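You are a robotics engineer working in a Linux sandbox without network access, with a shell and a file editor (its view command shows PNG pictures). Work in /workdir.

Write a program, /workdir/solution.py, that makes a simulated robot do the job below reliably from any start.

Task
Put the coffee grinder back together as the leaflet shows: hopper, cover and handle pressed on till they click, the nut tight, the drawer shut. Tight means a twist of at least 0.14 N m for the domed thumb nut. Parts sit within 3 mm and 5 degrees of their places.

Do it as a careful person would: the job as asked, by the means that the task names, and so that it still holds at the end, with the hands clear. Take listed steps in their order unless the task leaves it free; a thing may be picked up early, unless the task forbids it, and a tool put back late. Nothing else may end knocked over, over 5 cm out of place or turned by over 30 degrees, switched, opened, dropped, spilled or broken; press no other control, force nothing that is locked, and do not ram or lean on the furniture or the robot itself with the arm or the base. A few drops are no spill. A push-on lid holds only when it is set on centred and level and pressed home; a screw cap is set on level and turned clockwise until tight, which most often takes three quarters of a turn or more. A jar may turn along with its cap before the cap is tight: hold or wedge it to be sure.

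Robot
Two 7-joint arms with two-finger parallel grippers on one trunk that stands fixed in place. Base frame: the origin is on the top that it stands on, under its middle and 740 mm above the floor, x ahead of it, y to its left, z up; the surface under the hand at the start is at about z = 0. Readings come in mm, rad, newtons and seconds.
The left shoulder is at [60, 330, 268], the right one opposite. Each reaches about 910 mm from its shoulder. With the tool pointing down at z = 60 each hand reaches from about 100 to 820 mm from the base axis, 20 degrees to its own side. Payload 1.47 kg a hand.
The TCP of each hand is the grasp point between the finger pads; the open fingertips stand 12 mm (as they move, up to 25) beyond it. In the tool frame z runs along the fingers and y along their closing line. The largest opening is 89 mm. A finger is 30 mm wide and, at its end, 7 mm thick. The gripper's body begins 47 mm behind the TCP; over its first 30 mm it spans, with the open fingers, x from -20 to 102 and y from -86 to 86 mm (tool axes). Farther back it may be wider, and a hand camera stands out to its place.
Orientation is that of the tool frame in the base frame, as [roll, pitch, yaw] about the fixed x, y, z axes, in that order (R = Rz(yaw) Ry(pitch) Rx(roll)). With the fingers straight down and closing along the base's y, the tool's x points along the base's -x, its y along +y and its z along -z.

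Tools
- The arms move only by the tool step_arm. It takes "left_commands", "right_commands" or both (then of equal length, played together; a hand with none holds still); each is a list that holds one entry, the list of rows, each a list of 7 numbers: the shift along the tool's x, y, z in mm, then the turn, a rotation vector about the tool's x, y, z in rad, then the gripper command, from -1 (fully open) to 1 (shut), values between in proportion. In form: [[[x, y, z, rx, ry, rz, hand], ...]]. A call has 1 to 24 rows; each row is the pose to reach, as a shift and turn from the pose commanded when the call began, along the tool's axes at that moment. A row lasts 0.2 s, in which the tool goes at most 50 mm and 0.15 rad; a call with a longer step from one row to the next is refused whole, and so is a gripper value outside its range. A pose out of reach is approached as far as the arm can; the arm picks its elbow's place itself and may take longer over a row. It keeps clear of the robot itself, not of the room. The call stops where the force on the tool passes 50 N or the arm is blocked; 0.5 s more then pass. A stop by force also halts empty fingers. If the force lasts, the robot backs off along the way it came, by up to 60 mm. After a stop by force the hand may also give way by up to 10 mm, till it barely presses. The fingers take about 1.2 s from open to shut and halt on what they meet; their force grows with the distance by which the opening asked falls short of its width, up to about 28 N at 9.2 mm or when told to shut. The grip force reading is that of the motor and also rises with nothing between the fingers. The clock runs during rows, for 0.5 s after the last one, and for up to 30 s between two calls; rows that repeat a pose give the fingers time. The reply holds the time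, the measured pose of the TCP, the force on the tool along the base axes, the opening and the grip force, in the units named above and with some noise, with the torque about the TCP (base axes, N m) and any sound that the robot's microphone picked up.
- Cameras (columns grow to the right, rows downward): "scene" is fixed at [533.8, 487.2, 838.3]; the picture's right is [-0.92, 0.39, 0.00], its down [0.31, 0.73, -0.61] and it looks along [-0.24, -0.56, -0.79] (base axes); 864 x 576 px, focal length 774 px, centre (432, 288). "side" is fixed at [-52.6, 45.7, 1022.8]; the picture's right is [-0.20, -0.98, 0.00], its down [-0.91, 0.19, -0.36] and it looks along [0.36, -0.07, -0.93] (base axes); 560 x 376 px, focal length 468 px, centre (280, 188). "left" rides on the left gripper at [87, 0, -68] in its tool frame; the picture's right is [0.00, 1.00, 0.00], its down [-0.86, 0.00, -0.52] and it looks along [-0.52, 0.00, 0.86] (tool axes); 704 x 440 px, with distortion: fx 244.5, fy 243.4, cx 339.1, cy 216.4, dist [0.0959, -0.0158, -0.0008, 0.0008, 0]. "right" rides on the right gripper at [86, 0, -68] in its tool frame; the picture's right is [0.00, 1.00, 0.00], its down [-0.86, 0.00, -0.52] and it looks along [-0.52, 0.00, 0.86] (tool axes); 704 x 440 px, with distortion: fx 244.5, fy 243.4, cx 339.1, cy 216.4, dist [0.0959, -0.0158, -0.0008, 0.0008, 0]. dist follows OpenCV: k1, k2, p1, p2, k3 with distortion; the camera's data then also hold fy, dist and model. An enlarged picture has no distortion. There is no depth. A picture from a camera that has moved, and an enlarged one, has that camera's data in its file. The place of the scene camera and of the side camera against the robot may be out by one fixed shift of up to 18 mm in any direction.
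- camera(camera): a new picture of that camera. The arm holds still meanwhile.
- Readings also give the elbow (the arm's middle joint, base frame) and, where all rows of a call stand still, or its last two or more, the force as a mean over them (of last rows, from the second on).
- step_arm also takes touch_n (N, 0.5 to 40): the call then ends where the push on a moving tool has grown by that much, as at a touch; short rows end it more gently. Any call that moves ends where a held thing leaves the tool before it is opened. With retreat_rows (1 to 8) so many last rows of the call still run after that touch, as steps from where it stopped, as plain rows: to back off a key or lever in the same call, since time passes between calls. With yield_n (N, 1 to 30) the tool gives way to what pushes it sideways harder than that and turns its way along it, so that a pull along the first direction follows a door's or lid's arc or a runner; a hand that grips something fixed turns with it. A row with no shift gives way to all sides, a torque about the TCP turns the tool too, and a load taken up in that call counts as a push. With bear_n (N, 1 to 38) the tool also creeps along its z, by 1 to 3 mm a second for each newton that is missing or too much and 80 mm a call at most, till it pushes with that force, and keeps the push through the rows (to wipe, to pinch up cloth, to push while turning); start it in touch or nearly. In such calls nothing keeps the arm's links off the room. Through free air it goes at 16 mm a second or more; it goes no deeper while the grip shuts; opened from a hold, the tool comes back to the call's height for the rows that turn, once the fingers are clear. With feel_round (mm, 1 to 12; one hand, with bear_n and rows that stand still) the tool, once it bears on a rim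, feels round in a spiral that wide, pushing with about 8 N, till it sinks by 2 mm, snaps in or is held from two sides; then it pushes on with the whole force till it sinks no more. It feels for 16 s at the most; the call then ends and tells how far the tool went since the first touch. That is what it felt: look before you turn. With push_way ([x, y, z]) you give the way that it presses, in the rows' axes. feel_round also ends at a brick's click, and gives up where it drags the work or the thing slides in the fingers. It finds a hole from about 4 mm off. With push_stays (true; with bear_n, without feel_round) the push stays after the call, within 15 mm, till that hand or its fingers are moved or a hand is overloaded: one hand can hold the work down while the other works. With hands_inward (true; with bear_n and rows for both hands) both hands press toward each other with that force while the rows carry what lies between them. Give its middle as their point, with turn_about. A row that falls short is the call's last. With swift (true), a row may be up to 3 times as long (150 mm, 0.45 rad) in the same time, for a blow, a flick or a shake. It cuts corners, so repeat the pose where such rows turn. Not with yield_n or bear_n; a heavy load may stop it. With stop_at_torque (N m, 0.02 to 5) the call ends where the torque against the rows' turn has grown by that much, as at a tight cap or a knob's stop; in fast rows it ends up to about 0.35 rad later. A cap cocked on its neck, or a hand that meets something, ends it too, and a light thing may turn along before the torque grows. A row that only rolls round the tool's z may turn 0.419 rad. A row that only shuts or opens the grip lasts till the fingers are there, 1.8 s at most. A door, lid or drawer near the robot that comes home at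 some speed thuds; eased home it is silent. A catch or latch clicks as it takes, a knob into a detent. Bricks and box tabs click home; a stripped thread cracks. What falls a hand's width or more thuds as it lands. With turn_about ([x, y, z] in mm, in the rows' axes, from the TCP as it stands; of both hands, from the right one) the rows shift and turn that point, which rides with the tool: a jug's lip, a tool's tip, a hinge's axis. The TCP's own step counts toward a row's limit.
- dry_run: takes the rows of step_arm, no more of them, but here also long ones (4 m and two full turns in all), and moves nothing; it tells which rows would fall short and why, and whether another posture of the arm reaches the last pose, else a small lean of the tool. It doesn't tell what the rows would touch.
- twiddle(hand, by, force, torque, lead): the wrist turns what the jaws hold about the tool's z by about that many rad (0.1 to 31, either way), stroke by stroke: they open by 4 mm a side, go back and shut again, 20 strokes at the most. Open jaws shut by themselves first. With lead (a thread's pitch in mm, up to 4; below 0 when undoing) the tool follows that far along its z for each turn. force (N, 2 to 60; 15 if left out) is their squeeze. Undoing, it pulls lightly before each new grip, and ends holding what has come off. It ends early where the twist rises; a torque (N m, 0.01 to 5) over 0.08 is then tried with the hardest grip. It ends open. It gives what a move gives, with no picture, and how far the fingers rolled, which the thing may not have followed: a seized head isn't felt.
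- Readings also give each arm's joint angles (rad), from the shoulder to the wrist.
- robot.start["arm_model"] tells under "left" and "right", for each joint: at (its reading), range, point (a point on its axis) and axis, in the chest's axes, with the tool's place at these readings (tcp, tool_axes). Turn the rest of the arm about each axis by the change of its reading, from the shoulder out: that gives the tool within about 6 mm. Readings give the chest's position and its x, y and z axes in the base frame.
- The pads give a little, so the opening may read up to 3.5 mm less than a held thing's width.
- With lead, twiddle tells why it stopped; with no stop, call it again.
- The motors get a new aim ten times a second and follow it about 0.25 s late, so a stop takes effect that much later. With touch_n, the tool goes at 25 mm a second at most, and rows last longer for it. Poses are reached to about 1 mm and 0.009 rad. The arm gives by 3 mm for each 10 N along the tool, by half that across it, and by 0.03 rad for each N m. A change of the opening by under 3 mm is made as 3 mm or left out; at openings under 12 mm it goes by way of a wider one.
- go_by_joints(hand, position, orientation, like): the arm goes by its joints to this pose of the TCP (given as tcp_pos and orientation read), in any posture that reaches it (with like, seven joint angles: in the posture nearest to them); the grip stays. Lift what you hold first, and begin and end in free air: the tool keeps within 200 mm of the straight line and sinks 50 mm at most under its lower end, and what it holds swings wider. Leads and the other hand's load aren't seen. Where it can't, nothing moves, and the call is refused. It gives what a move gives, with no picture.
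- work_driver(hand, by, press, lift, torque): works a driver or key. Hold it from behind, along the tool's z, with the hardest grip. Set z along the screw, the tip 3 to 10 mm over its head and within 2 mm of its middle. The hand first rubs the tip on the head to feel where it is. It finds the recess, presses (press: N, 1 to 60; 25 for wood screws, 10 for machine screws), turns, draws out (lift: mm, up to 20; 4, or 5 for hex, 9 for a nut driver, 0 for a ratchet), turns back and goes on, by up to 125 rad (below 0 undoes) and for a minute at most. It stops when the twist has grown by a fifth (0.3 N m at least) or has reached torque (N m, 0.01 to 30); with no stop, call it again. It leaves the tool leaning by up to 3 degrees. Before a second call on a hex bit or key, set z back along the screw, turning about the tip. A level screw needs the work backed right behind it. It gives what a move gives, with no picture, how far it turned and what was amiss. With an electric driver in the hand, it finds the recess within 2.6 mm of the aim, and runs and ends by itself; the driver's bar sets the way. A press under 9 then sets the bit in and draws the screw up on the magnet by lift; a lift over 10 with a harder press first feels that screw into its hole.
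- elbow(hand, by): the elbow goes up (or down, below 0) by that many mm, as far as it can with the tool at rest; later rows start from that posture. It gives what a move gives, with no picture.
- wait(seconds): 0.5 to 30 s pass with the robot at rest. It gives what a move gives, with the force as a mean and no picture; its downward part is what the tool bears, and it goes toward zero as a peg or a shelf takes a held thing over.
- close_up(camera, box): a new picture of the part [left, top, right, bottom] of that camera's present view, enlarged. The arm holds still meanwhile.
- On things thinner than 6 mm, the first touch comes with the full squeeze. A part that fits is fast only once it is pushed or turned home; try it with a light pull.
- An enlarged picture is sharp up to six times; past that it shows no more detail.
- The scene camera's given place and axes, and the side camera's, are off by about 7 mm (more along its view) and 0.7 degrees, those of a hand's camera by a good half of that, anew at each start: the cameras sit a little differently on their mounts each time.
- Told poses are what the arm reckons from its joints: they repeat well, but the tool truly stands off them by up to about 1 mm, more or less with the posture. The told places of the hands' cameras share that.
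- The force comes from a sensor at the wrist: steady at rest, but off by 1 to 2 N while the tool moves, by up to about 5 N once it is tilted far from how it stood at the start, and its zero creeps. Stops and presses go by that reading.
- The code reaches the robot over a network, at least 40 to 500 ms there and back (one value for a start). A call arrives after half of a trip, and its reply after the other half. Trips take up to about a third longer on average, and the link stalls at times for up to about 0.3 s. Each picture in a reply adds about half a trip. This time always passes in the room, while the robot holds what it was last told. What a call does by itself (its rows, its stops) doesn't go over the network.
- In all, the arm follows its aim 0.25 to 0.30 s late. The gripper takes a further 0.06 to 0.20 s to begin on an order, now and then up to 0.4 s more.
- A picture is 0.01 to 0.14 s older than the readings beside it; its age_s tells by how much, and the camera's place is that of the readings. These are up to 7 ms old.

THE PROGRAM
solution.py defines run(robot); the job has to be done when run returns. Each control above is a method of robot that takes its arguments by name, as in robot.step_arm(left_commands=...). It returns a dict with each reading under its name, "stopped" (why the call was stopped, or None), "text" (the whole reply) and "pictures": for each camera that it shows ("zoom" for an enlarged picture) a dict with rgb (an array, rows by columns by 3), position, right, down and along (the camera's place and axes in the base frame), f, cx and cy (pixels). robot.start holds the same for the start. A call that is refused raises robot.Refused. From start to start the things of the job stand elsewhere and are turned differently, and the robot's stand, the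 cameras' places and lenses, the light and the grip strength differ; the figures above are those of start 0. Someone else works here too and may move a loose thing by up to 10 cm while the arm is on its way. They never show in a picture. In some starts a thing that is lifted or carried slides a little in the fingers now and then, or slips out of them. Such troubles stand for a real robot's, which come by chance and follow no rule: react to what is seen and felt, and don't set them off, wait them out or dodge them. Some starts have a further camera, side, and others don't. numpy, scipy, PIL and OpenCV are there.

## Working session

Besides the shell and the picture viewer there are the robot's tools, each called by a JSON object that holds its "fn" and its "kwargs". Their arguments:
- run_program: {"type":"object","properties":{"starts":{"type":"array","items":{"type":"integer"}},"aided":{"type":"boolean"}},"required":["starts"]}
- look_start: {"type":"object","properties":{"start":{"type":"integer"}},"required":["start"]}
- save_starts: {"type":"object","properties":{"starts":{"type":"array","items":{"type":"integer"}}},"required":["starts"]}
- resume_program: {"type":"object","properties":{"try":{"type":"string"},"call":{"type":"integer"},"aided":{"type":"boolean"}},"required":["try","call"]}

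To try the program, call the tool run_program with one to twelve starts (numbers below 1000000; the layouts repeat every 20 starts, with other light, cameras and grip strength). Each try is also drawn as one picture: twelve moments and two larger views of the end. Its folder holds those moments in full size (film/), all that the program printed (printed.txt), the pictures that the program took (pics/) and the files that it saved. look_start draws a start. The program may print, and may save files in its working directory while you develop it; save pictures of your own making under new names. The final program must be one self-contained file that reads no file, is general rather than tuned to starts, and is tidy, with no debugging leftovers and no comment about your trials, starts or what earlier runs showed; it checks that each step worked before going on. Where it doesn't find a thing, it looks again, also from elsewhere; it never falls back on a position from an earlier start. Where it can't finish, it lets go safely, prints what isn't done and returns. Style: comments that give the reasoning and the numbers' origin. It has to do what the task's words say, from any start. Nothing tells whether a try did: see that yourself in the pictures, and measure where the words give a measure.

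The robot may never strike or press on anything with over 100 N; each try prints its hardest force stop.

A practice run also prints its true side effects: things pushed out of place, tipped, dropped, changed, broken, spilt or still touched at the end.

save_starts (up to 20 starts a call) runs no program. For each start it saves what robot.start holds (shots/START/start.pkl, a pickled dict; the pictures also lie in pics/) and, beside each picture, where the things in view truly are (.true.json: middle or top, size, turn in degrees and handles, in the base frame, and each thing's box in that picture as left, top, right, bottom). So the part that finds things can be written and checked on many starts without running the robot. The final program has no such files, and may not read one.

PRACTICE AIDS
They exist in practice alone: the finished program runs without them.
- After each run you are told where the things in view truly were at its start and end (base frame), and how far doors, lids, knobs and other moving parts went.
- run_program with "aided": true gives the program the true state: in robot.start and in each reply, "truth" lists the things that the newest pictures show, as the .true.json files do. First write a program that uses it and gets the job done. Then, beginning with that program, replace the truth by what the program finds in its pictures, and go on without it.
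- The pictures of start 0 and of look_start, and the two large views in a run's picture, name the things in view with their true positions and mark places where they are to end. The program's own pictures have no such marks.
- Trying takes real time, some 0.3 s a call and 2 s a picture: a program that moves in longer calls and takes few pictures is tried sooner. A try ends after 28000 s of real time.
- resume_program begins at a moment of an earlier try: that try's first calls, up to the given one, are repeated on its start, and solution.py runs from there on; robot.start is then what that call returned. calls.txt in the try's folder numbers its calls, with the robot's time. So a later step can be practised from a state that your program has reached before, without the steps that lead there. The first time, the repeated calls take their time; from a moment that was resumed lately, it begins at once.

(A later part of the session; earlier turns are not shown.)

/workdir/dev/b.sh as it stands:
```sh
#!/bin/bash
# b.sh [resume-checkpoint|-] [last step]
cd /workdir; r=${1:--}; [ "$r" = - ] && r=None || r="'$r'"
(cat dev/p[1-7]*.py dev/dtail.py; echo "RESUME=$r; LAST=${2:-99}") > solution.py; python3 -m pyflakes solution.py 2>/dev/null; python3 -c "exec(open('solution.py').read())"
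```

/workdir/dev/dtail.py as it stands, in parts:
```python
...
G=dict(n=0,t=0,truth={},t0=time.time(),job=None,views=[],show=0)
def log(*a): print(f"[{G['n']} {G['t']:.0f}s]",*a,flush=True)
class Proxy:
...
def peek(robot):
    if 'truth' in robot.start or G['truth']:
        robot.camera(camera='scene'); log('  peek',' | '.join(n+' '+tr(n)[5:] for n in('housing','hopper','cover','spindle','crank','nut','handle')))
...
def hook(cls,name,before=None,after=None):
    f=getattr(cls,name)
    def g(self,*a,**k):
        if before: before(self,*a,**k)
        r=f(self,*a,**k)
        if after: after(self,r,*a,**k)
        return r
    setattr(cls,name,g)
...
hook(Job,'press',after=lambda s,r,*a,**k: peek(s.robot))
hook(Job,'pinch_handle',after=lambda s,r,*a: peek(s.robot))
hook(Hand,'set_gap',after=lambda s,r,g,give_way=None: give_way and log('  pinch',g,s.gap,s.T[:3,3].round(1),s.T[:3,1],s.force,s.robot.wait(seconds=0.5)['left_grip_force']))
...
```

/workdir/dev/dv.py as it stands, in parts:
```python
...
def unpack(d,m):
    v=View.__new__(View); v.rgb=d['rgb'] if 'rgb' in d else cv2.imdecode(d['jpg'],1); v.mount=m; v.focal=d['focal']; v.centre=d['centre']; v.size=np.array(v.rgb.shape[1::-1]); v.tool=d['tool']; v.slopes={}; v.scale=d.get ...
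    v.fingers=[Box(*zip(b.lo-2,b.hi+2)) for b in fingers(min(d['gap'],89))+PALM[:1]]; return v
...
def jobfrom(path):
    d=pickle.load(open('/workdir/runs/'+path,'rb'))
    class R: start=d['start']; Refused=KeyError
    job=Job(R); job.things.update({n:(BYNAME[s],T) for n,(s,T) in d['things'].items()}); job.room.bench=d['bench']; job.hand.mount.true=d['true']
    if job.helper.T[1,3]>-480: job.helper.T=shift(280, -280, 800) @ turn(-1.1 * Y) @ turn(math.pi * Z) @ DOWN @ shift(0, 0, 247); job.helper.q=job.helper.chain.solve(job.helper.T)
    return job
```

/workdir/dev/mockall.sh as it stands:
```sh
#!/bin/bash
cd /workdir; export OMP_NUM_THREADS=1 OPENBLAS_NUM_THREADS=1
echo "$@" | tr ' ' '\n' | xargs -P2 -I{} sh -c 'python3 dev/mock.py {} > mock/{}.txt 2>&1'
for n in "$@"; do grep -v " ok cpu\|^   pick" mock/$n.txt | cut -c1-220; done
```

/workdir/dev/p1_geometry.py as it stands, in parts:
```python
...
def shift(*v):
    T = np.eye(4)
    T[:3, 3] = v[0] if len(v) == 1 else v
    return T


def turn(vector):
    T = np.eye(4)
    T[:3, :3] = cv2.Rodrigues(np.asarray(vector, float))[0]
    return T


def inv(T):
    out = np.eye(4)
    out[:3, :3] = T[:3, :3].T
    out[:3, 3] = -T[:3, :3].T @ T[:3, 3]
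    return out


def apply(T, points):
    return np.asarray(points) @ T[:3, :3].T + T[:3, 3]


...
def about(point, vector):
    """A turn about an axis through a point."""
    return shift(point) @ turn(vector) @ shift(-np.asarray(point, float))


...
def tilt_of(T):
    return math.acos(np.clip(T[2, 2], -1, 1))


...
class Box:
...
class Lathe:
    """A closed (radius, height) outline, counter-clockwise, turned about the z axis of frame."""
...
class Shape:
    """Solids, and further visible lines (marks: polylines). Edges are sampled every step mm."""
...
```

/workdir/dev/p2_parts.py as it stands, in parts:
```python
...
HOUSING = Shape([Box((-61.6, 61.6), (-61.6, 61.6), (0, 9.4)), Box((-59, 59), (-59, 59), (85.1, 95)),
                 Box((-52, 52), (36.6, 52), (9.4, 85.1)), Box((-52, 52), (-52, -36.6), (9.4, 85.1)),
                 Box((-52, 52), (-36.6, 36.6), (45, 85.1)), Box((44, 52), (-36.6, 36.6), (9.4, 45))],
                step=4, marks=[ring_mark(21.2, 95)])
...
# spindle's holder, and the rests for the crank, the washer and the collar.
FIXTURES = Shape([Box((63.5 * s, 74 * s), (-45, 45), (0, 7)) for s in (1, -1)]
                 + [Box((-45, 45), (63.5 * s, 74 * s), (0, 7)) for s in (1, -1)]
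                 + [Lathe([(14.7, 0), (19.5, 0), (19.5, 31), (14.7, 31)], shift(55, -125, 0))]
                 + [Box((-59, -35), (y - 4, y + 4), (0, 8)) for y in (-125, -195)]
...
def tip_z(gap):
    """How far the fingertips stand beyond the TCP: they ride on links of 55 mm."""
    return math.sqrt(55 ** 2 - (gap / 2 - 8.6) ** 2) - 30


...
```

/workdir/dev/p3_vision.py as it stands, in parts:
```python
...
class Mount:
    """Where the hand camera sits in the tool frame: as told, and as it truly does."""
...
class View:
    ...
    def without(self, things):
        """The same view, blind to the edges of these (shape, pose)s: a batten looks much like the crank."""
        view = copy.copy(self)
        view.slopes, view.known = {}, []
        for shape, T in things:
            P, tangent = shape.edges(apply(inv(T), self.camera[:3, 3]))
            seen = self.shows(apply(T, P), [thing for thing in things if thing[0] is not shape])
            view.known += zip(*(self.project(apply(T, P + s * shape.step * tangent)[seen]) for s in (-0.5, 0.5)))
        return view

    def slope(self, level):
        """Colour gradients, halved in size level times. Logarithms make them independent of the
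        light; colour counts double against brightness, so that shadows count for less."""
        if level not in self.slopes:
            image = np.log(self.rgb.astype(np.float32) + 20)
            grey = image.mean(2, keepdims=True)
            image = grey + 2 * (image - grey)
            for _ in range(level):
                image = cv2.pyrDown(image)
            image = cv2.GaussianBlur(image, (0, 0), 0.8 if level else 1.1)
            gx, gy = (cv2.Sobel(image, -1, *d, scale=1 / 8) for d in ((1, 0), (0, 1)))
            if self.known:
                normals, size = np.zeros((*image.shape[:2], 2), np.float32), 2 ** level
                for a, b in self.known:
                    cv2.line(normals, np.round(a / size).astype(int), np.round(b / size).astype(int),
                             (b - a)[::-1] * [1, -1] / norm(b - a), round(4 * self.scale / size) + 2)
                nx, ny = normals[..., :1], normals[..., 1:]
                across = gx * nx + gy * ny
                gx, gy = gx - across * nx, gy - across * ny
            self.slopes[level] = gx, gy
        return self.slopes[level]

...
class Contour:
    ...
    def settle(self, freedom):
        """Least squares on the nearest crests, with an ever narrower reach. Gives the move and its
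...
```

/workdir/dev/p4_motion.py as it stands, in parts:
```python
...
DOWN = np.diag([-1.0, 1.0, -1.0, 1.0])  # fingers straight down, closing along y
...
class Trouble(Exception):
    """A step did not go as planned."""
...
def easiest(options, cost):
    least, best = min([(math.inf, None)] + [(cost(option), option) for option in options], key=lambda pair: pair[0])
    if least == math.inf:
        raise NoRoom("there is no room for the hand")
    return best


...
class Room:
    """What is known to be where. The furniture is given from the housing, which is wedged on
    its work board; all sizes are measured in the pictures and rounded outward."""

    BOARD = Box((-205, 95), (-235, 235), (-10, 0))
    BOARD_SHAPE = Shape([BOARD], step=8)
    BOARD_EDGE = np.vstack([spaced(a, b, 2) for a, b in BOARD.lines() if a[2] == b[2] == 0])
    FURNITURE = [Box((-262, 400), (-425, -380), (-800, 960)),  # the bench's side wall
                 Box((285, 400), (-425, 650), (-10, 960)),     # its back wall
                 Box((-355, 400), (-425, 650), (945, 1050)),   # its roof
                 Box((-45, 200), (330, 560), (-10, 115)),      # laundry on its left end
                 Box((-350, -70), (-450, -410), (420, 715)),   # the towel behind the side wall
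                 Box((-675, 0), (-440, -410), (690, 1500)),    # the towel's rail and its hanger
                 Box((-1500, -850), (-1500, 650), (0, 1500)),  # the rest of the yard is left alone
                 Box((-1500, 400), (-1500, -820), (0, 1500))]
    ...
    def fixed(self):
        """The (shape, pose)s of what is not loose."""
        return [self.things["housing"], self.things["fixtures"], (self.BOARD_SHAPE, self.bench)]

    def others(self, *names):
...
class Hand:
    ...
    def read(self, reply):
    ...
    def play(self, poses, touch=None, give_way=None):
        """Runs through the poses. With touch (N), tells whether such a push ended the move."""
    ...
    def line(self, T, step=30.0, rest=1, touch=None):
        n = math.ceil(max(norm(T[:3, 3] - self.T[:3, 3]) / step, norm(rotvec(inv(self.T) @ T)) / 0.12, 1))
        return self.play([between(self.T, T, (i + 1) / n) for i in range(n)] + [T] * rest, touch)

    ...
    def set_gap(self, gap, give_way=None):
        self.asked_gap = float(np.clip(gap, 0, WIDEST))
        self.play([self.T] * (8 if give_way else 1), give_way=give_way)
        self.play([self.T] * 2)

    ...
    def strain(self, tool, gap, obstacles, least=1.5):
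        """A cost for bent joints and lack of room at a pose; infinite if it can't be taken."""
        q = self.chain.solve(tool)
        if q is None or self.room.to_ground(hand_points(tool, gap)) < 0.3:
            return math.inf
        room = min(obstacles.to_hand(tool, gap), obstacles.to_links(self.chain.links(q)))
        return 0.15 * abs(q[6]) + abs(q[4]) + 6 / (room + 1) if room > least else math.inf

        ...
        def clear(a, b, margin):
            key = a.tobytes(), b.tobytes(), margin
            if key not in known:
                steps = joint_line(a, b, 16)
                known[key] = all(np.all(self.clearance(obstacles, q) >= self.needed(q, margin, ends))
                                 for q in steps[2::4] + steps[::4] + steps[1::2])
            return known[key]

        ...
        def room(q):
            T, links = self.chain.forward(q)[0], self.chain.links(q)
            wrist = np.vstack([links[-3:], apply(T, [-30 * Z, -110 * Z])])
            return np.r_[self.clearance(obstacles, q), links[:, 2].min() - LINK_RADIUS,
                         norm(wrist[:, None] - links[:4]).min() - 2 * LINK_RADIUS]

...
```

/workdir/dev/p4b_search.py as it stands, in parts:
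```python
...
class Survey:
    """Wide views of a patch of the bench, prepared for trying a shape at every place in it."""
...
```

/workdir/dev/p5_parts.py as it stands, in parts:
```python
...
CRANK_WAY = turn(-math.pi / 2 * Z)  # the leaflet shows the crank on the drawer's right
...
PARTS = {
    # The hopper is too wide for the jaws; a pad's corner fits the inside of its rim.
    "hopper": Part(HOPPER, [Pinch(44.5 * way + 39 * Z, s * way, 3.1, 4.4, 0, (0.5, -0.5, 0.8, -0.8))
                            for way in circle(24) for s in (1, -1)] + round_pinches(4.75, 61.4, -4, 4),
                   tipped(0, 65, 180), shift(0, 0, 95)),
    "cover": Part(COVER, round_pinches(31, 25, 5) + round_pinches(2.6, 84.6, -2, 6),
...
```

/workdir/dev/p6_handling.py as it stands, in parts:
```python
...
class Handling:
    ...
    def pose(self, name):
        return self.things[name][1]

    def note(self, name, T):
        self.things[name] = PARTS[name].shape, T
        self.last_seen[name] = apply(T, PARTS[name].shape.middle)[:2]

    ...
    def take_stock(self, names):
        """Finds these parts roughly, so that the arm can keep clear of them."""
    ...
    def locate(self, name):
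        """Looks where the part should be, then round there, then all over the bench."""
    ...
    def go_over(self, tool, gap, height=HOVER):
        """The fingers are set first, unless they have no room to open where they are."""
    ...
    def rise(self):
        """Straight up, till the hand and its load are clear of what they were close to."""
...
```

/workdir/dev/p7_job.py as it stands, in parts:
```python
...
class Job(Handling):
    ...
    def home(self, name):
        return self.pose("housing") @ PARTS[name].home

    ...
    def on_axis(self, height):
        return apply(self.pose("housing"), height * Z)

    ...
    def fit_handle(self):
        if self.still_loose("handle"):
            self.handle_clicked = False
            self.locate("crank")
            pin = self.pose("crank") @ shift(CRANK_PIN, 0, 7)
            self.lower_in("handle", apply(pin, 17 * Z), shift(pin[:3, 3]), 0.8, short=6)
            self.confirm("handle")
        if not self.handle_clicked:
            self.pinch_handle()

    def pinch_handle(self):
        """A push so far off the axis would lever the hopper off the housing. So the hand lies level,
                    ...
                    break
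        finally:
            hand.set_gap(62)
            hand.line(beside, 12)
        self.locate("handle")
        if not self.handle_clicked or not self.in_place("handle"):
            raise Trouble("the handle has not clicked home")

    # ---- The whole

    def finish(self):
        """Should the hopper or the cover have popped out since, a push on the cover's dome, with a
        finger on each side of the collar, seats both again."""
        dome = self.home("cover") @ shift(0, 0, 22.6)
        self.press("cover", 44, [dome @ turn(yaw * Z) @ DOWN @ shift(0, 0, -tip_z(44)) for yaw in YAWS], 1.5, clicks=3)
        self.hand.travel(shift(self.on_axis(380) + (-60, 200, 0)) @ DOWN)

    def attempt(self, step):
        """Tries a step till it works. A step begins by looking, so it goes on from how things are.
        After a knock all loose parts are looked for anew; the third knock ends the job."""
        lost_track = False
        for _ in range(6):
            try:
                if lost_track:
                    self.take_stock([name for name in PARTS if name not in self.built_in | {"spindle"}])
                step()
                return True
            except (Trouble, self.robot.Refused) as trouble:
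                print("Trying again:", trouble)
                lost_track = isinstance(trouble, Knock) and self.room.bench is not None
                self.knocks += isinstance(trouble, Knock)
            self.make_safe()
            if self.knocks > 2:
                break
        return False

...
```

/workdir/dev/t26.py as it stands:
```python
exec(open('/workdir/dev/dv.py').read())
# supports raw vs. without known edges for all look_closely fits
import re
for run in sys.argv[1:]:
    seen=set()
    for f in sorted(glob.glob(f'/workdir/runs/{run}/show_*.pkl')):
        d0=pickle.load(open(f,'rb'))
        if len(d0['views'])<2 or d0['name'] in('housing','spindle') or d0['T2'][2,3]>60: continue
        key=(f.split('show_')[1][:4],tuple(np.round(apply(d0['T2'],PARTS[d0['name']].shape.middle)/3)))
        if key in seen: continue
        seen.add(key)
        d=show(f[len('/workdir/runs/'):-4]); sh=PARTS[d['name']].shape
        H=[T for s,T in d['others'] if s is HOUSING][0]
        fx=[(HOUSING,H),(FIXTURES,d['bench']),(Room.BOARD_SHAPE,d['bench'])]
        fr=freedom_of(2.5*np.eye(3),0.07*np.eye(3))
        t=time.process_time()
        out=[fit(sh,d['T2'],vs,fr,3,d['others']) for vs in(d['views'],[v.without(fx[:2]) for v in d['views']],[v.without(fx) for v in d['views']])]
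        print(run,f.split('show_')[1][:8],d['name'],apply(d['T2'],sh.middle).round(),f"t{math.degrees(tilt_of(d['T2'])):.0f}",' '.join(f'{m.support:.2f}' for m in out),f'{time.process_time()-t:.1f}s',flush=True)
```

```bash
cd /workdir; python3 - <<'E'
def sub(p,a,b):
    s=open(p).read(); assert s.count(a)==1,(p,a,s.count(a)); open(p,'w').write(s.replace(a,b))
sub('dev/p2_parts.py','''FIXTURES = Shape([Box((63.5 * s, 74 * s), (-45, 45), (0, 7)) for s in (1, -1)]
                 + [Box((-45, 45), (63.5 * s, 74 * s), (0, 7)) for s in (1, -1)]
                 + [Lathe(''','''BATTENS = [Box(*sides, (0, 6.3)) for s in (1, -1) for sides in itertools.permutations([(63 * s, 73.2 * s), (-45, 45)])]
FIXTURES = Shape(BATTENS + [Lathe(''')
p='dev/p4_motion.py'
sub(p,"    BOARD_SHAPE = Shape([BOARD], step=8)\n","    BOARD_LINES = Shape([BOARD] + BATTENS, step=6)\n")
sub(p,'''        """The (shape, pose)s of what is not loose."""
        return [self.things["housing"], self.things["fixtures"], (self.BOARD_SHAPE, self.bench)]
''','''        """The (shape, pose)s whose long straight edges might be taken for a loose part's."""
        return [self.things["housing"], (self.BOARD_LINES, self.bench)]
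''')
sub('dev/p3_vision.py','round(4 * self.scale / size) + 2)','round(5 * self.scale / size) + 2)')
sub('dev/p3_vision.py','''blind to the edges of these (shape, pose)s: a batten looks much like the crank."""''','''blind to edges that run within 2.5 mm of those of these (shape, pose)s."""''')
sub('dev/t26.py',"fx=[(HOUSING,H),(FIXTURES,d['bench']),(Room.BOARD_SHAPE,d['bench'])]","fx=[(HOUSING,H),(Room.BOARD_LINES,d['bench'])]")
sub('dev/t26.py',"[v.without(fx[:2]) for v in d['views']],","")
E
cat > dev/t28.py <<'E'
exec(open('/workdir/dev/dv.py').read())
for run in sys.argv[1:]:
    f=sorted(glob.glob(f'/workdir/runs/{run}/survey_*.pkl'))[0]
    d=pickle.load(open(f,'rb')); m=Mount(d['views'][0]['told']); m.true=d['views'][0]['true']
    views=[unpack(v,m) for v in d['views']]
    job=jobfrom(run+'/ck_0.pkl'); keep={k:job.things[k] for k in('housing','fixtures','spindle')}; job.things.clear(); job.things.update(keep)
    c=d['centres']; t=time.process_time()
    sv=Survey([v.without(job.room.fixed()) for v in views],np.min(c,0)-150,np.max(c,0)+150)
    job.survey=lambda c: sv
    mm=job.matches
    def matches(s,n,th):
        r=mm(s,n,th); print(' ',n,th,' '.join(f'({m.support:.2f} e{m.evidence:.0f} {apply(m.pose,PARTS[n].shape.middle).round()} t{math.degrees(tilt_of(m.pose)):.0f})' for m in r[:3]),flush=True); return r
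    job.matches=matches; print(run)
    job.take_stock([n for n in PARTS if n!='spindle']); print(time.process_time()-t)
E
export OMP_NUM_THREADS=1 OPENBLAS_NUM_THREADS=1
( (python3 dev/t26.py 042_start47 | grep crank; python3 dev/t28.py 042_start47 040_start31 040_start21) > /tmp/a.txt 2>&1 &  python3 dev/t28.py 042_start42 041_start29 040_start30 040_start36 > /tmp/b.txt 2>&1; wait); cat /tmp/a.txt /tmp/b.txt | cut -c1-150
```

```text
042_start47 0655_065 crank [417.  12.  21.] t3 0.19 0.05 0.2s
042_start47 0655_066 crank [423.  13.  24.] t6 0.16 0.11 0.2s
042_start47 0655_067 crank [425.   5.  17.] t72 0.20 0.07 0.2s
042_start47 0674_068 crank [416.   8.  16.] t170 0.06 0.11 0.2s
042_start47 0674_069 crank [418.  19.  31.] t4 0.22 0.09 0.2s
042_start47 0674_070 crank [435.  23.  19.] t179 0.18 0.03 0.2s
042_start47 0710_074 crank [418.  16.  27.] t7 0.11 0.01 0.2s
042_start47 0710_075 crank [417.  12.  25.] t5 0.21 0.04 0.2s
042_start47 0710_076 crank [405.  13.  24.] t3 0.21 0.02 0.2s
042_start47 0757_080 crank [405.  13.  23.] t4 0.29 0.05 0.2s
042_start47 0757_081 crank [424.  12.  22.] t5 0.32 0.06 0.2s
042_start47 0757_082 crank [425.  12.  21.] t7 0.14 0.03 0.2s
042_start47 0771_083 crank [352. -39.  19.] t13 0.07 0.02 0.2s
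042_start47 0771_084 crank [347. -54.  24.] t36 0.15 0.02 0.2s
042_start47 0771_085 crank [351. -38.  28.] t9 0.15 0.01 0.2s
042_start47 0825_086 crank [ 390. -271.   25.] t40 0.39 0.38 0.2s
042_start47 0825_088 crank [ 385. -268.   23.] t4 0.16 0.15 0.2s
042_start47
  hopper False (0.27 e45 [517. 182.  27.] t11) (0.02 e-3 [ 229. -291.   18.] t7) (0.02 e-5 [ 246. -305.   21.] t5)
  cover False (0.40 e48 [297. 113.  28.] t2) (0.03 e-6 [280. -51.  28.] t9) (0.05 e-10 [ 582. -409.   19.] t5)
  drawer False (0.24 e51 [ 244. -287.   28.] t1) (0.21 e41 [ 230. -301.   27.] t0) (0.18 e30 [ 230. -299.   26.] t4)
  ring False (0.47 e97 [279. -47.  25.] t0) (0.05 e-12 [ 475. -254.   30.] t4) (0.02 e-20 [560.  18.  15.] t2)
  crank False (0.16 e18 [496. -36.  29.] t8) (0.18 e13 [494. -62.  18.] t8) (0.14 e11 [ 385. -268.   23.] t7)
  crank True (0.30 e52 [ 390. -270.   23.] t41) (0.14 e11 [496. -42.  19.] t171) (0.13 e8 [497. -43.  28.] t10)
  collar False (0.37 e41 [ 476. -249.   19.] t5) (0.14 e6 [251. 232.   3.] t4) (0.11 e1 [ 440. -251.   13.] t11)
  handle False (0.54 e51 [247. 230.  15.] t2) (0.06 e-4 [ 110. -356.   15.] t7) (0.04 e-7 [ 578. -389.   18.] t9)
  washer False (0.48 e48 [ 440. -258.   11.] t3) (0.06 e-5 [183. -99.   1.] t11) (0.03 e-8 [ 109. -346.    1.] t5)
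  nut False (0.32 e21 [ 504. -307.    6.] t5) (0.07 e-4 [  98. -368.    8.] t11) (0.07 e-4 [217. 142.  19.] t19)
85.33196160600001
040_start31
  hopper False (0.28 e61 [274. 239.  20.] t0) (0.04 e-20 [113. 284.  20.] t5) (0.01 e-24 [ 393. -289.   31.] t5)
  cover False (0.36 e44 [508. 148.  27.] t14) (0.09 e-1 [ 471. -115.   34.] t3) (0.04 e-4 [ 463. -399.   15.] t7)
  drawer False (0.33 e98 [ 274. -179.   29.] t1) (0.20 e41 [ 264. -166.   29.] t2) (0.09 e-3 [ 105. -401.   18.] t6)
  ring False (0.04 e-12 [ 515. -152.   22.] t24) (0.04 e-13 [528. -28.  22.] t12) (0.04 e-17 [180.  41.  16.] t4)
  ring True (0.43 e71 [186.  39.  23.] t75) (0.07 e-4 [ 471. -118.   36.] t75) (0.04 e-11 [563. -58.  21.] t70)
  crank False (0.40 e91 [ 374. -209.   30.] t1) (0.15 e3 [494. -55.  18.] t11) (0.07 e-8 [ 220. -424.   14.] t2)
  collar False (0.47 e47 [ 476. -250.   19.] t4) (0.13 e5 [ 481. -344.    3.] t5) (0.17 e4 [ 417. -256.   11.] t9)
  handle False (0.43 e39 [484.  39.  26.] t2) (0.11 e1 [ 478. -340.   16.] t8) (0.08 e-1 [212.  71.  17.] t24)
  washer False (0.36 e24 [ 416. -250.   18.] t8) (0.18 e10 [ 479. -339.    3.] t11) (0.05 e-4 [ 110. -337.   -1.] t16)
  nut False (0.29 e20 [ 480. -340.    8.] t2) (0.08 e-1 [215. 124.  14.] t22) (0.07 e-2 [215. 144.  14.] t25)
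43.934721808000006
040_start21
  hopper False (0.23 e39 [ 202. -127.   31.] t0) (0.03 e-16 [ 219. -321.   27.] t2) (0.02 e-18 [502. -96.  18.] t2)
  cover False (0.46 e42 [293.  67.  29.] t2) (0.07 e-5 [  71. -342.   21.] t9) (0.05 e-8 [518. -87.  23.] t7)
  drawer False (0.29 e63 [ 209. -315.   29.] t1) (0.19 e38 [ 206. -332.   26.] t4) (0.10 e-2 [ 205. -360.   27.] t6)
  ring False (0.44 e89 [230. 184.  16.] t0) (0.02 e-9 [ 377. -329.   22.] t21) (0.05 e-9 [ 518. -381.   18.] t4)
  crank False (0.28 e59 [ 350. -332.   23.] t13) (0.08 e-3 [444. -99.  18.] t6) (0.07 e-9 [446. -84.  28.] t7)
  collar False (0.47 e46 [ 426. -300.   19.] t3) (0.14 e6 [ 429. -390.    6.] t5) (0.17 e5 [ 366. -303.   10.] t10)
  handle False (0.45 e39 [175.   8.  26.] t1) (0.12 e3 [ 432. -388.   16.] t4) (0.06 e-3 [468. -94.  20.] t16)
  washer False (0.37 e32 [ 365. -299.   19.] t2) (0.25 e16 [ 434. -389.    1.] t19) (0.03 e-6 [440. -53.  13.] t6)
  nut False (0.42 e31 [ 434. -389.    7.] t2) (0.08 e-1 [164.  50.  13.] t25) (0.06 e-2 [467. -96.  12.] t6)
34.18359953999999
042_start42
  hopper False (0.24 e47 [523. 197.  26.] t10) (0.03 e-18 [104. 308.  18.] t3) (0.04 e-20 [126. 291.  23.] t6)
  cover False (0.37 e40 [344. 115.  28.] t1) (0.04 e-3 [176. 128.  19.] t9) (0.05 e-9 [ 476. -256.   35.] t4)
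  drawer False (0.27 e80 [ 233. -240.   28.] t0) (0.21 e50 [ 248. -224.   29.] t1) (0.10 e0 [ 267. -238.   28.] t2)
  ring False (0.51 e108 [261. -56.  25.] t0) (0.05 e-12 [ 476. -256.   32.] t4) (0.04 e-15 [ 566. -313.   21.] t3)
  crank False (0.10 e-0 [ 436. -317.   16.] t7) (0.06 e-12 [496. -57.  21.] t2) (0.05 e-14 [497. -42.  28.] t7)
  crank True (0.29 e57 [ 436. -307.    8.] t89) (0.29 e49 [517. -23.  21.] t167) (0.16 e16 [ 434. -323.    9.] t92)
  collar False (0.40 e45 [ 477. -250.   18.] t4) (0.18 e9 [ 419. -249.   11.] t1) (0.10 e0 [261.  36.  12.] t9)
  handle False (0.57 e42 [261.  35.  23.] t1) (0.09 e-1 [545.   4.  15.] t2) (0.09 e-1 [ 482. -239.   27.] t2)
  washer False (0.40 e34 [ 416. -249.   19.] t2) (0.21 e11 [ 423. -180.   11.] t17) (0.09 e-0 [226. 147.   9.] t37)
  nut False (0.44 e27 [ 422. -180.   16.] t3) (0.08 e-1 [216. 127.  15.] t26) (0.04 e-3 [213.  91.  12.] t13)
84.802524126
041_start29
  hopper False (0.28 e60 [336. 167.  20.] t0) (0.06 e-11 [336. 164.  25.] t11) (0.02 e-24 [  66. -423.   20.] t4)
  cover False (0.38 e43 [ 181. -144.   28.] t1) (0.04 e-3 [158. 153.  16.] t5) (0.05 e-5 [355. 188.  20.] t4)
  drawer False (0.28 e77 [ 211. -353.   26.] t7) (0.19 e34 [ 222. -365.   24.] t8) (0.10 e-1 [ 165. -403.   22.] t2)
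  ring False (0.42 e82 [171. 152.  16.] t0) (0.07 e-8 [ 425. -305.   30.] t5) (0.04 e-11 [358. 189.  17.] t6)
  crank False (0.42 e74 [ 311. -240.   21.] t1) (0.16 e11 [ 313. -240.   22.] t6) (0.09 e-2 [444. -86.  20.] t12)
  collar False (0.42 e47 [ 425. -300.   19.] t4) (0.16 e4 [ 367. -305.    9.] t11) (0.07 e-4 [ 348. -397.    2.] t3)
  handle False (0.44 e40 [151. -60.  16.] t0) (0.07 e-3 [ 538. -425.   15.] t6)
  washer False (0.45 e39 [ 365. -301.   18.] t2) (0.10 e0 [479. 115.   1.] t22) (0.08 e-2 [ 350. -395.   -1.] t4)
  nut False (0.25 e16 [ 352. -395.    7.] t1) (0.08 e-1 [163.  92.  13.] t32) (0.08 e-2 [ 321. -293.   18.] t2)
33.998419281
040_start30
  hopper False (0.29 e51 [522. 112.  29.] t19) (0.04 e-9 [ 271. -308.   22.] t5) (0.03 e-17 [ 261. -282.   27.] t15)
  cover False (0.35 e38 [274.  46.  28.] t1) (0.10 e0 [529. 137.  28.] t7) (0.07 e-2 [329. 225.  12.] t2)
  drawer False (0.30 e72 [ 278. -309.   26.] t7) (0.13 e12 [ 266. -295.   30.] t9) (0.05 e-8 [ 126. -412.   16.] t5)
  ring False (0.36 e70 [217. -72.  26.] t0) (0.02 e-4 [207. -89.  15.] t6) (0.03 e-15 [553. 113.  17.] t4)
  crank False (0.33 e61 [ 393. -150.   20.] t2) (0.19 e26 [ 415. -146.   22.] t4) (0.13 e7 [495. -57.  23.] t10)
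  collar False (0.45 e43 [ 475. -252.   19.] t3) (0.15 e8 [329. 228.   6.] t8) (0.17 e7 [ 413. -256.   16.] t10)
  handle False (0.54 e50 [327. 224.  15.] t1) (0.06 e-1 [516. -85.  12.] t1) (0.08 e-2 [ 419. -258.   26.] t9)
  washer False (0.34 e24 [ 415. -252.   18.] t7) (0.05 e-4 [217. 122.   8.] t19) (0.03 e-6 [217. 146.   7.] t23)
  nut False (0.28 e20 [ 439. -305.    7.] t3) (0.10 e-0 [ 372. -248.   19.] t2) (0.09 e-0 [ 94. 284.   3.] t4)
35.070814342000006
040_start36
  hopper False (0.27 e51 [475. 114.  31.] t0) (0.03 e-5 [ 215. -216.   23.] t5) (0.02 e-24 [ 144. -360.   21.] t2)
  cover False (0.23 e24 [229. 174.  19.] t2) (0.05 e-2 [198. -85.  19.] t7) (0.05 e-10 [ 579. -463.   19.] t3)
  drawer False (0.31 e77 [ 228. -225.   29.] t0) (0.26 e61 [ 210. -228.   30.] t1) (0.08 e-9 [ 237. -247.   28.] t2)
  ring False (0.39 e72 [204. -73.  22.] t24) (0.05 e-10 [ 475. -299.   36.] t2) (0.03 e-14 [ 558. -387.   13.] t3)
  crank False (0.38 e69 [ 374. -259.   30.] t0) (0.14 e11 [ 355. -112.   30.] t12) (0.10 e1 [ 355. -136.   31.] t12)
  collar False (0.47 e46 [ 478. -299.   20.] t3) (0.22 e15 [ 313. -101.   18.] t8) (0.14 e6 [ 421. -300.   14.] t8)
  handle False (0.51 e45 [ 311. -103.   26.] t1) (0.09 e-1 [ 584. -428.   14.] t10) (0.07 e-1 [524. 103.  16.] t22)
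  washer False (0.36 e33 [ 417. -300.   20.] t1) (0.14 e5 [ 405. -365.    5.] t15) (0.08 e-2 [ 102. -392.    0.] t11)
  nut False (0.27 e18 [ 405. -366.    7.] t2) (0.08 e-2 [475. 158.  11.] t5) (0.07 e-3 [215.  92.  16.] t22)
34.331223120000004
```

```bash
cd /workdir; python3 - <<'E'
def sub(p,a,b):
    s=open(p).read(); assert s.count(a)==1,(p,a,s.count(a)); open(p,'w').write(s.replace(a,b))
p='dev/p7_job.py'
sub(p,'''    # ---- The whole

''','''    def aim_crank(self):
        """Tightening drags the crank round by a few degrees. The fingers straddle the handle (29 mm)
        loosely and lead it back, till it stands within 1.5 mm of the leaflet's direction."""
        hand = self.hand
        for _ in range(3):
            x, y = (inv(self.pose("housing") @ CRANK_WAY) @ self.pose("handle"))[:2, 3]
            if x > 0 and abs(y) < 1.5:
                return
            obstacles = hand.obstacles("handle")
            arcs = [[about(self.on_axis(0), share * math.atan2(y, x) * Z) @ self.home("handle") @ shift(0, 0, 17)
                     @ turn(yaw * Z) @ DOWN @ shift(0, 0, -tip_z(31)) for share in np.linspace(1, 0, 20)]
                    for yaw in (0, math.pi)]
            arc = easiest(arcs, lambda arc: sum(hand.strain(T, 45, obstacles) for T in (arc[0], arc[-1])))
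            self.go_over(arc[0], 45)
            if hand.line(arc[0], 4, touch=4):
                raise Trouble("the fingers met the handle")
            hand.set_gap(31)
            hand.play(arc)
            hand.settle(arc[-1])
            hand.set_gap(45)
            self.note("crank", self.home("crank"))
            self.note("handle", self.home("handle"))
            self.rise()
            self.locate("handle")
        raise Trouble("the crank does not stay in its direction")

    # ---- The whole

''')
sub(p,'''        if not self.handle_clicked:
            self.pinch_handle()
''','''        if not self.handle_clicked:
            self.pinch_handle()
        self.aim_crank()
''')
sub(p,'''            except (Trouble, self.robot.Refused) as trouble:
                print("Trying again:", trouble)
''','''            except Exception as trouble:  # also a refused call, or a fit that breaks down
                print("Trying again:", trouble)
''')
sub(p,'''            except (Trouble, self.robot.Refused) as trouble:
                print("While making safe:", trouble)
''','''            except Exception as trouble:
                print("While making safe:", trouble)
''')
p='dev/dtail.py'
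sub(p,'''def log(*a)''','''_print=print
def print(*a,**k):
    _print(*a,**k)
    if any(isinstance(e,Exception) and not isinstance(e,Trouble) for e in a): traceback.print_exc(file=sys.stdout)
def log(*a)''')
sub(p,"hook(Job,'pinch_handle',","hook(Job,'aim_crank',after=lambda s,r,*a: peek(s.robot))\nhook(Job,'pinch_handle',")
E
grep -n "def in_place" -A8 dev/p7_job.py; dev/b.sh -; time dev/mockall.sh 7 2 9 13
```

```text
20:    def in_place(self, name):
21-        """Hopper, cover and nut stand a little proud till they are pressed or turned home, and the
22-        loose crank sags. What is threaded on the spindle shares its play."""
23-        off = inv(self.home(name)) @ self.pose(name)
24-        proud = {"hopper": 1.5, "cover": 1.5, "nut": 5.5, "handle": 6}.get(name, 0)
25-        return (norm(off[:2, 3]) < (8 if name == "handle" else 3.5) and -2 < off[2, 3] < 2 + proud
26-                and tilt_of(off) < (0.14 if PARTS[name].shape.radius < 25 or name == "crank" else 0.06))
27-
28-    # ---- Getting ready
=== layout 7 [420. -55.] missing set() right [314.8, -339.2, 334.0]
   rows beyond my IK limits right 7 7 line <module> [-1.15 -1.06  0.59  2.33  0.52  1.76  2.42]
   random route right 3 1s park
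   put down [420. 105.  10.] yaw -120.00 tilt 0.00
   calibrate right 6
   random route right 4 1s go_over
   put down [299.98  64.97  10.  ] yaw -120.00 tilt 0.00
   random route right 5 1s put_down
=== layout 2 [420. -55.] missing set() right [211.9, -581.1, 308.1]
   put down [180.  85.   0.] yaw -150.00 tilt 0.00
   put down [349.76  87.31  21.04] yaw 86.57 tilt 90.00
   put down [340.   87.9  10. ] yaw 90.00 tilt 0.00
   random route left 3 0s look_round
   random route left 4 1s go_over
   random route left 3 1s lower_in
   rows beyond my IK limits right 1 1 hold_crank fit_nut [ 0.73 -1.49 -0.72  2.25 -0.89  2.13 -3.06]
   rows beyond my IK limits right 2 2 hold_crank fit_nut [ 0.73 -1.49 -0.72  2.25 -0.89  2.13 -3.06]
   random route right 9 10s hold_crank
=== layout 9 [ 370. -105.] missing set() right [186.8, -711.0, 267.5]
   put down [250.  55.  10.] yaw -120.00 tilt 0.00
   put down [372.6   85.14  10.  ] yaw -60.00 tilt 0.00
   rows beyond my IK limits right 1 1 hold_crank fit_nut [ 0.94 -0.8  -1.51  1.68  2.33 -1.53 -0.51]
   rows beyond my IK limits right 2 2 hold_crank fit_nut [ 0.94 -0.8  -1.51  1.68  2.33 -1.53 -0.51]
   random route right 8 12s hold_crank
   random route left 4 2s pinch_handle
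   random route left 4 1s look_round
   random route left 4 0s finish
=== layout 13 [ 370. -105.] missing set() right [390.2, -364.1, 317.6]
   rows beyond my IK limits right 8 8 line <module> [-0.96 -0.66  0.62  2.24  0.37  1.47  2.66]
   random route right 3 0s park
   put down [270.  55.  10.] yaw -90.00 tilt 0.00
   put down [ 199.86 -187.6    10.  ] yaw -30.00 tilt 0.00
   random route left 4 1s go_over
   random route left 3 0s lower_in
   random route left 4 2s pinch_handle
   random route left 4 1s look_round
real	4m35.104s
user	8m46.527s
sys	0m14.266s
```

```bash
cd /workdir; ls; ls dev; wc -l dev/p[1-7]*.py; ls runs | tail -8
```

```text
dev
mock
pics
runs
shots
solution.py
start0
v
005_start15.pkl
006_start12.pkl
b.sh
b34.pkl
base.py
cal0.py
dtail.py
dv.py
e1.py
e10.py
e11.py
e12.py
e13.py
e14.py
e15.py
e16.py
e17.py
e18.py
e19.py
e2.py
e3.py
e4.py
e5.py
e6.py
e7.py
e8.py
e9.py
ecommon.py
m13.pkl
meas.py
mk.sh
mock.py
mockall.sh
mocklib.py
mont.py
old
p1_geometry.py
p2_parts.py
p3_vision.py
p4_motion.py
p4b_search.py
p5_parts.py
p6_handling.py
p7_job.py
sh.sh
t1.py
t10.py
t11.py
t12.py
t13.py
t14.py
t15.py
t16.py
t17.py
t18.py
t19.py
t2.py
t20.py
t21.py
t22.py
t23.py
t24.py
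t25.py
t26.py
t27.py
t28.py
t3.py
t4.py
t5.py
t6.py
t7.py
t8.py
t9.py
t_pinch.py
x1.py
   241 dev/p1_geometry.py
    69 dev/p2_parts.py
   221 dev/p3_vision.py
   487 dev/p4_motion.py
   124 dev/p4b_search.py
   114 dev/p5_parts.py
   405 dev/p6_handling.py
   496 dev/p7_job.py
  2157 total
040_start36
041_start27
041_start29
042_start42
042_start47
043_start47
044_start0
045_start0
```

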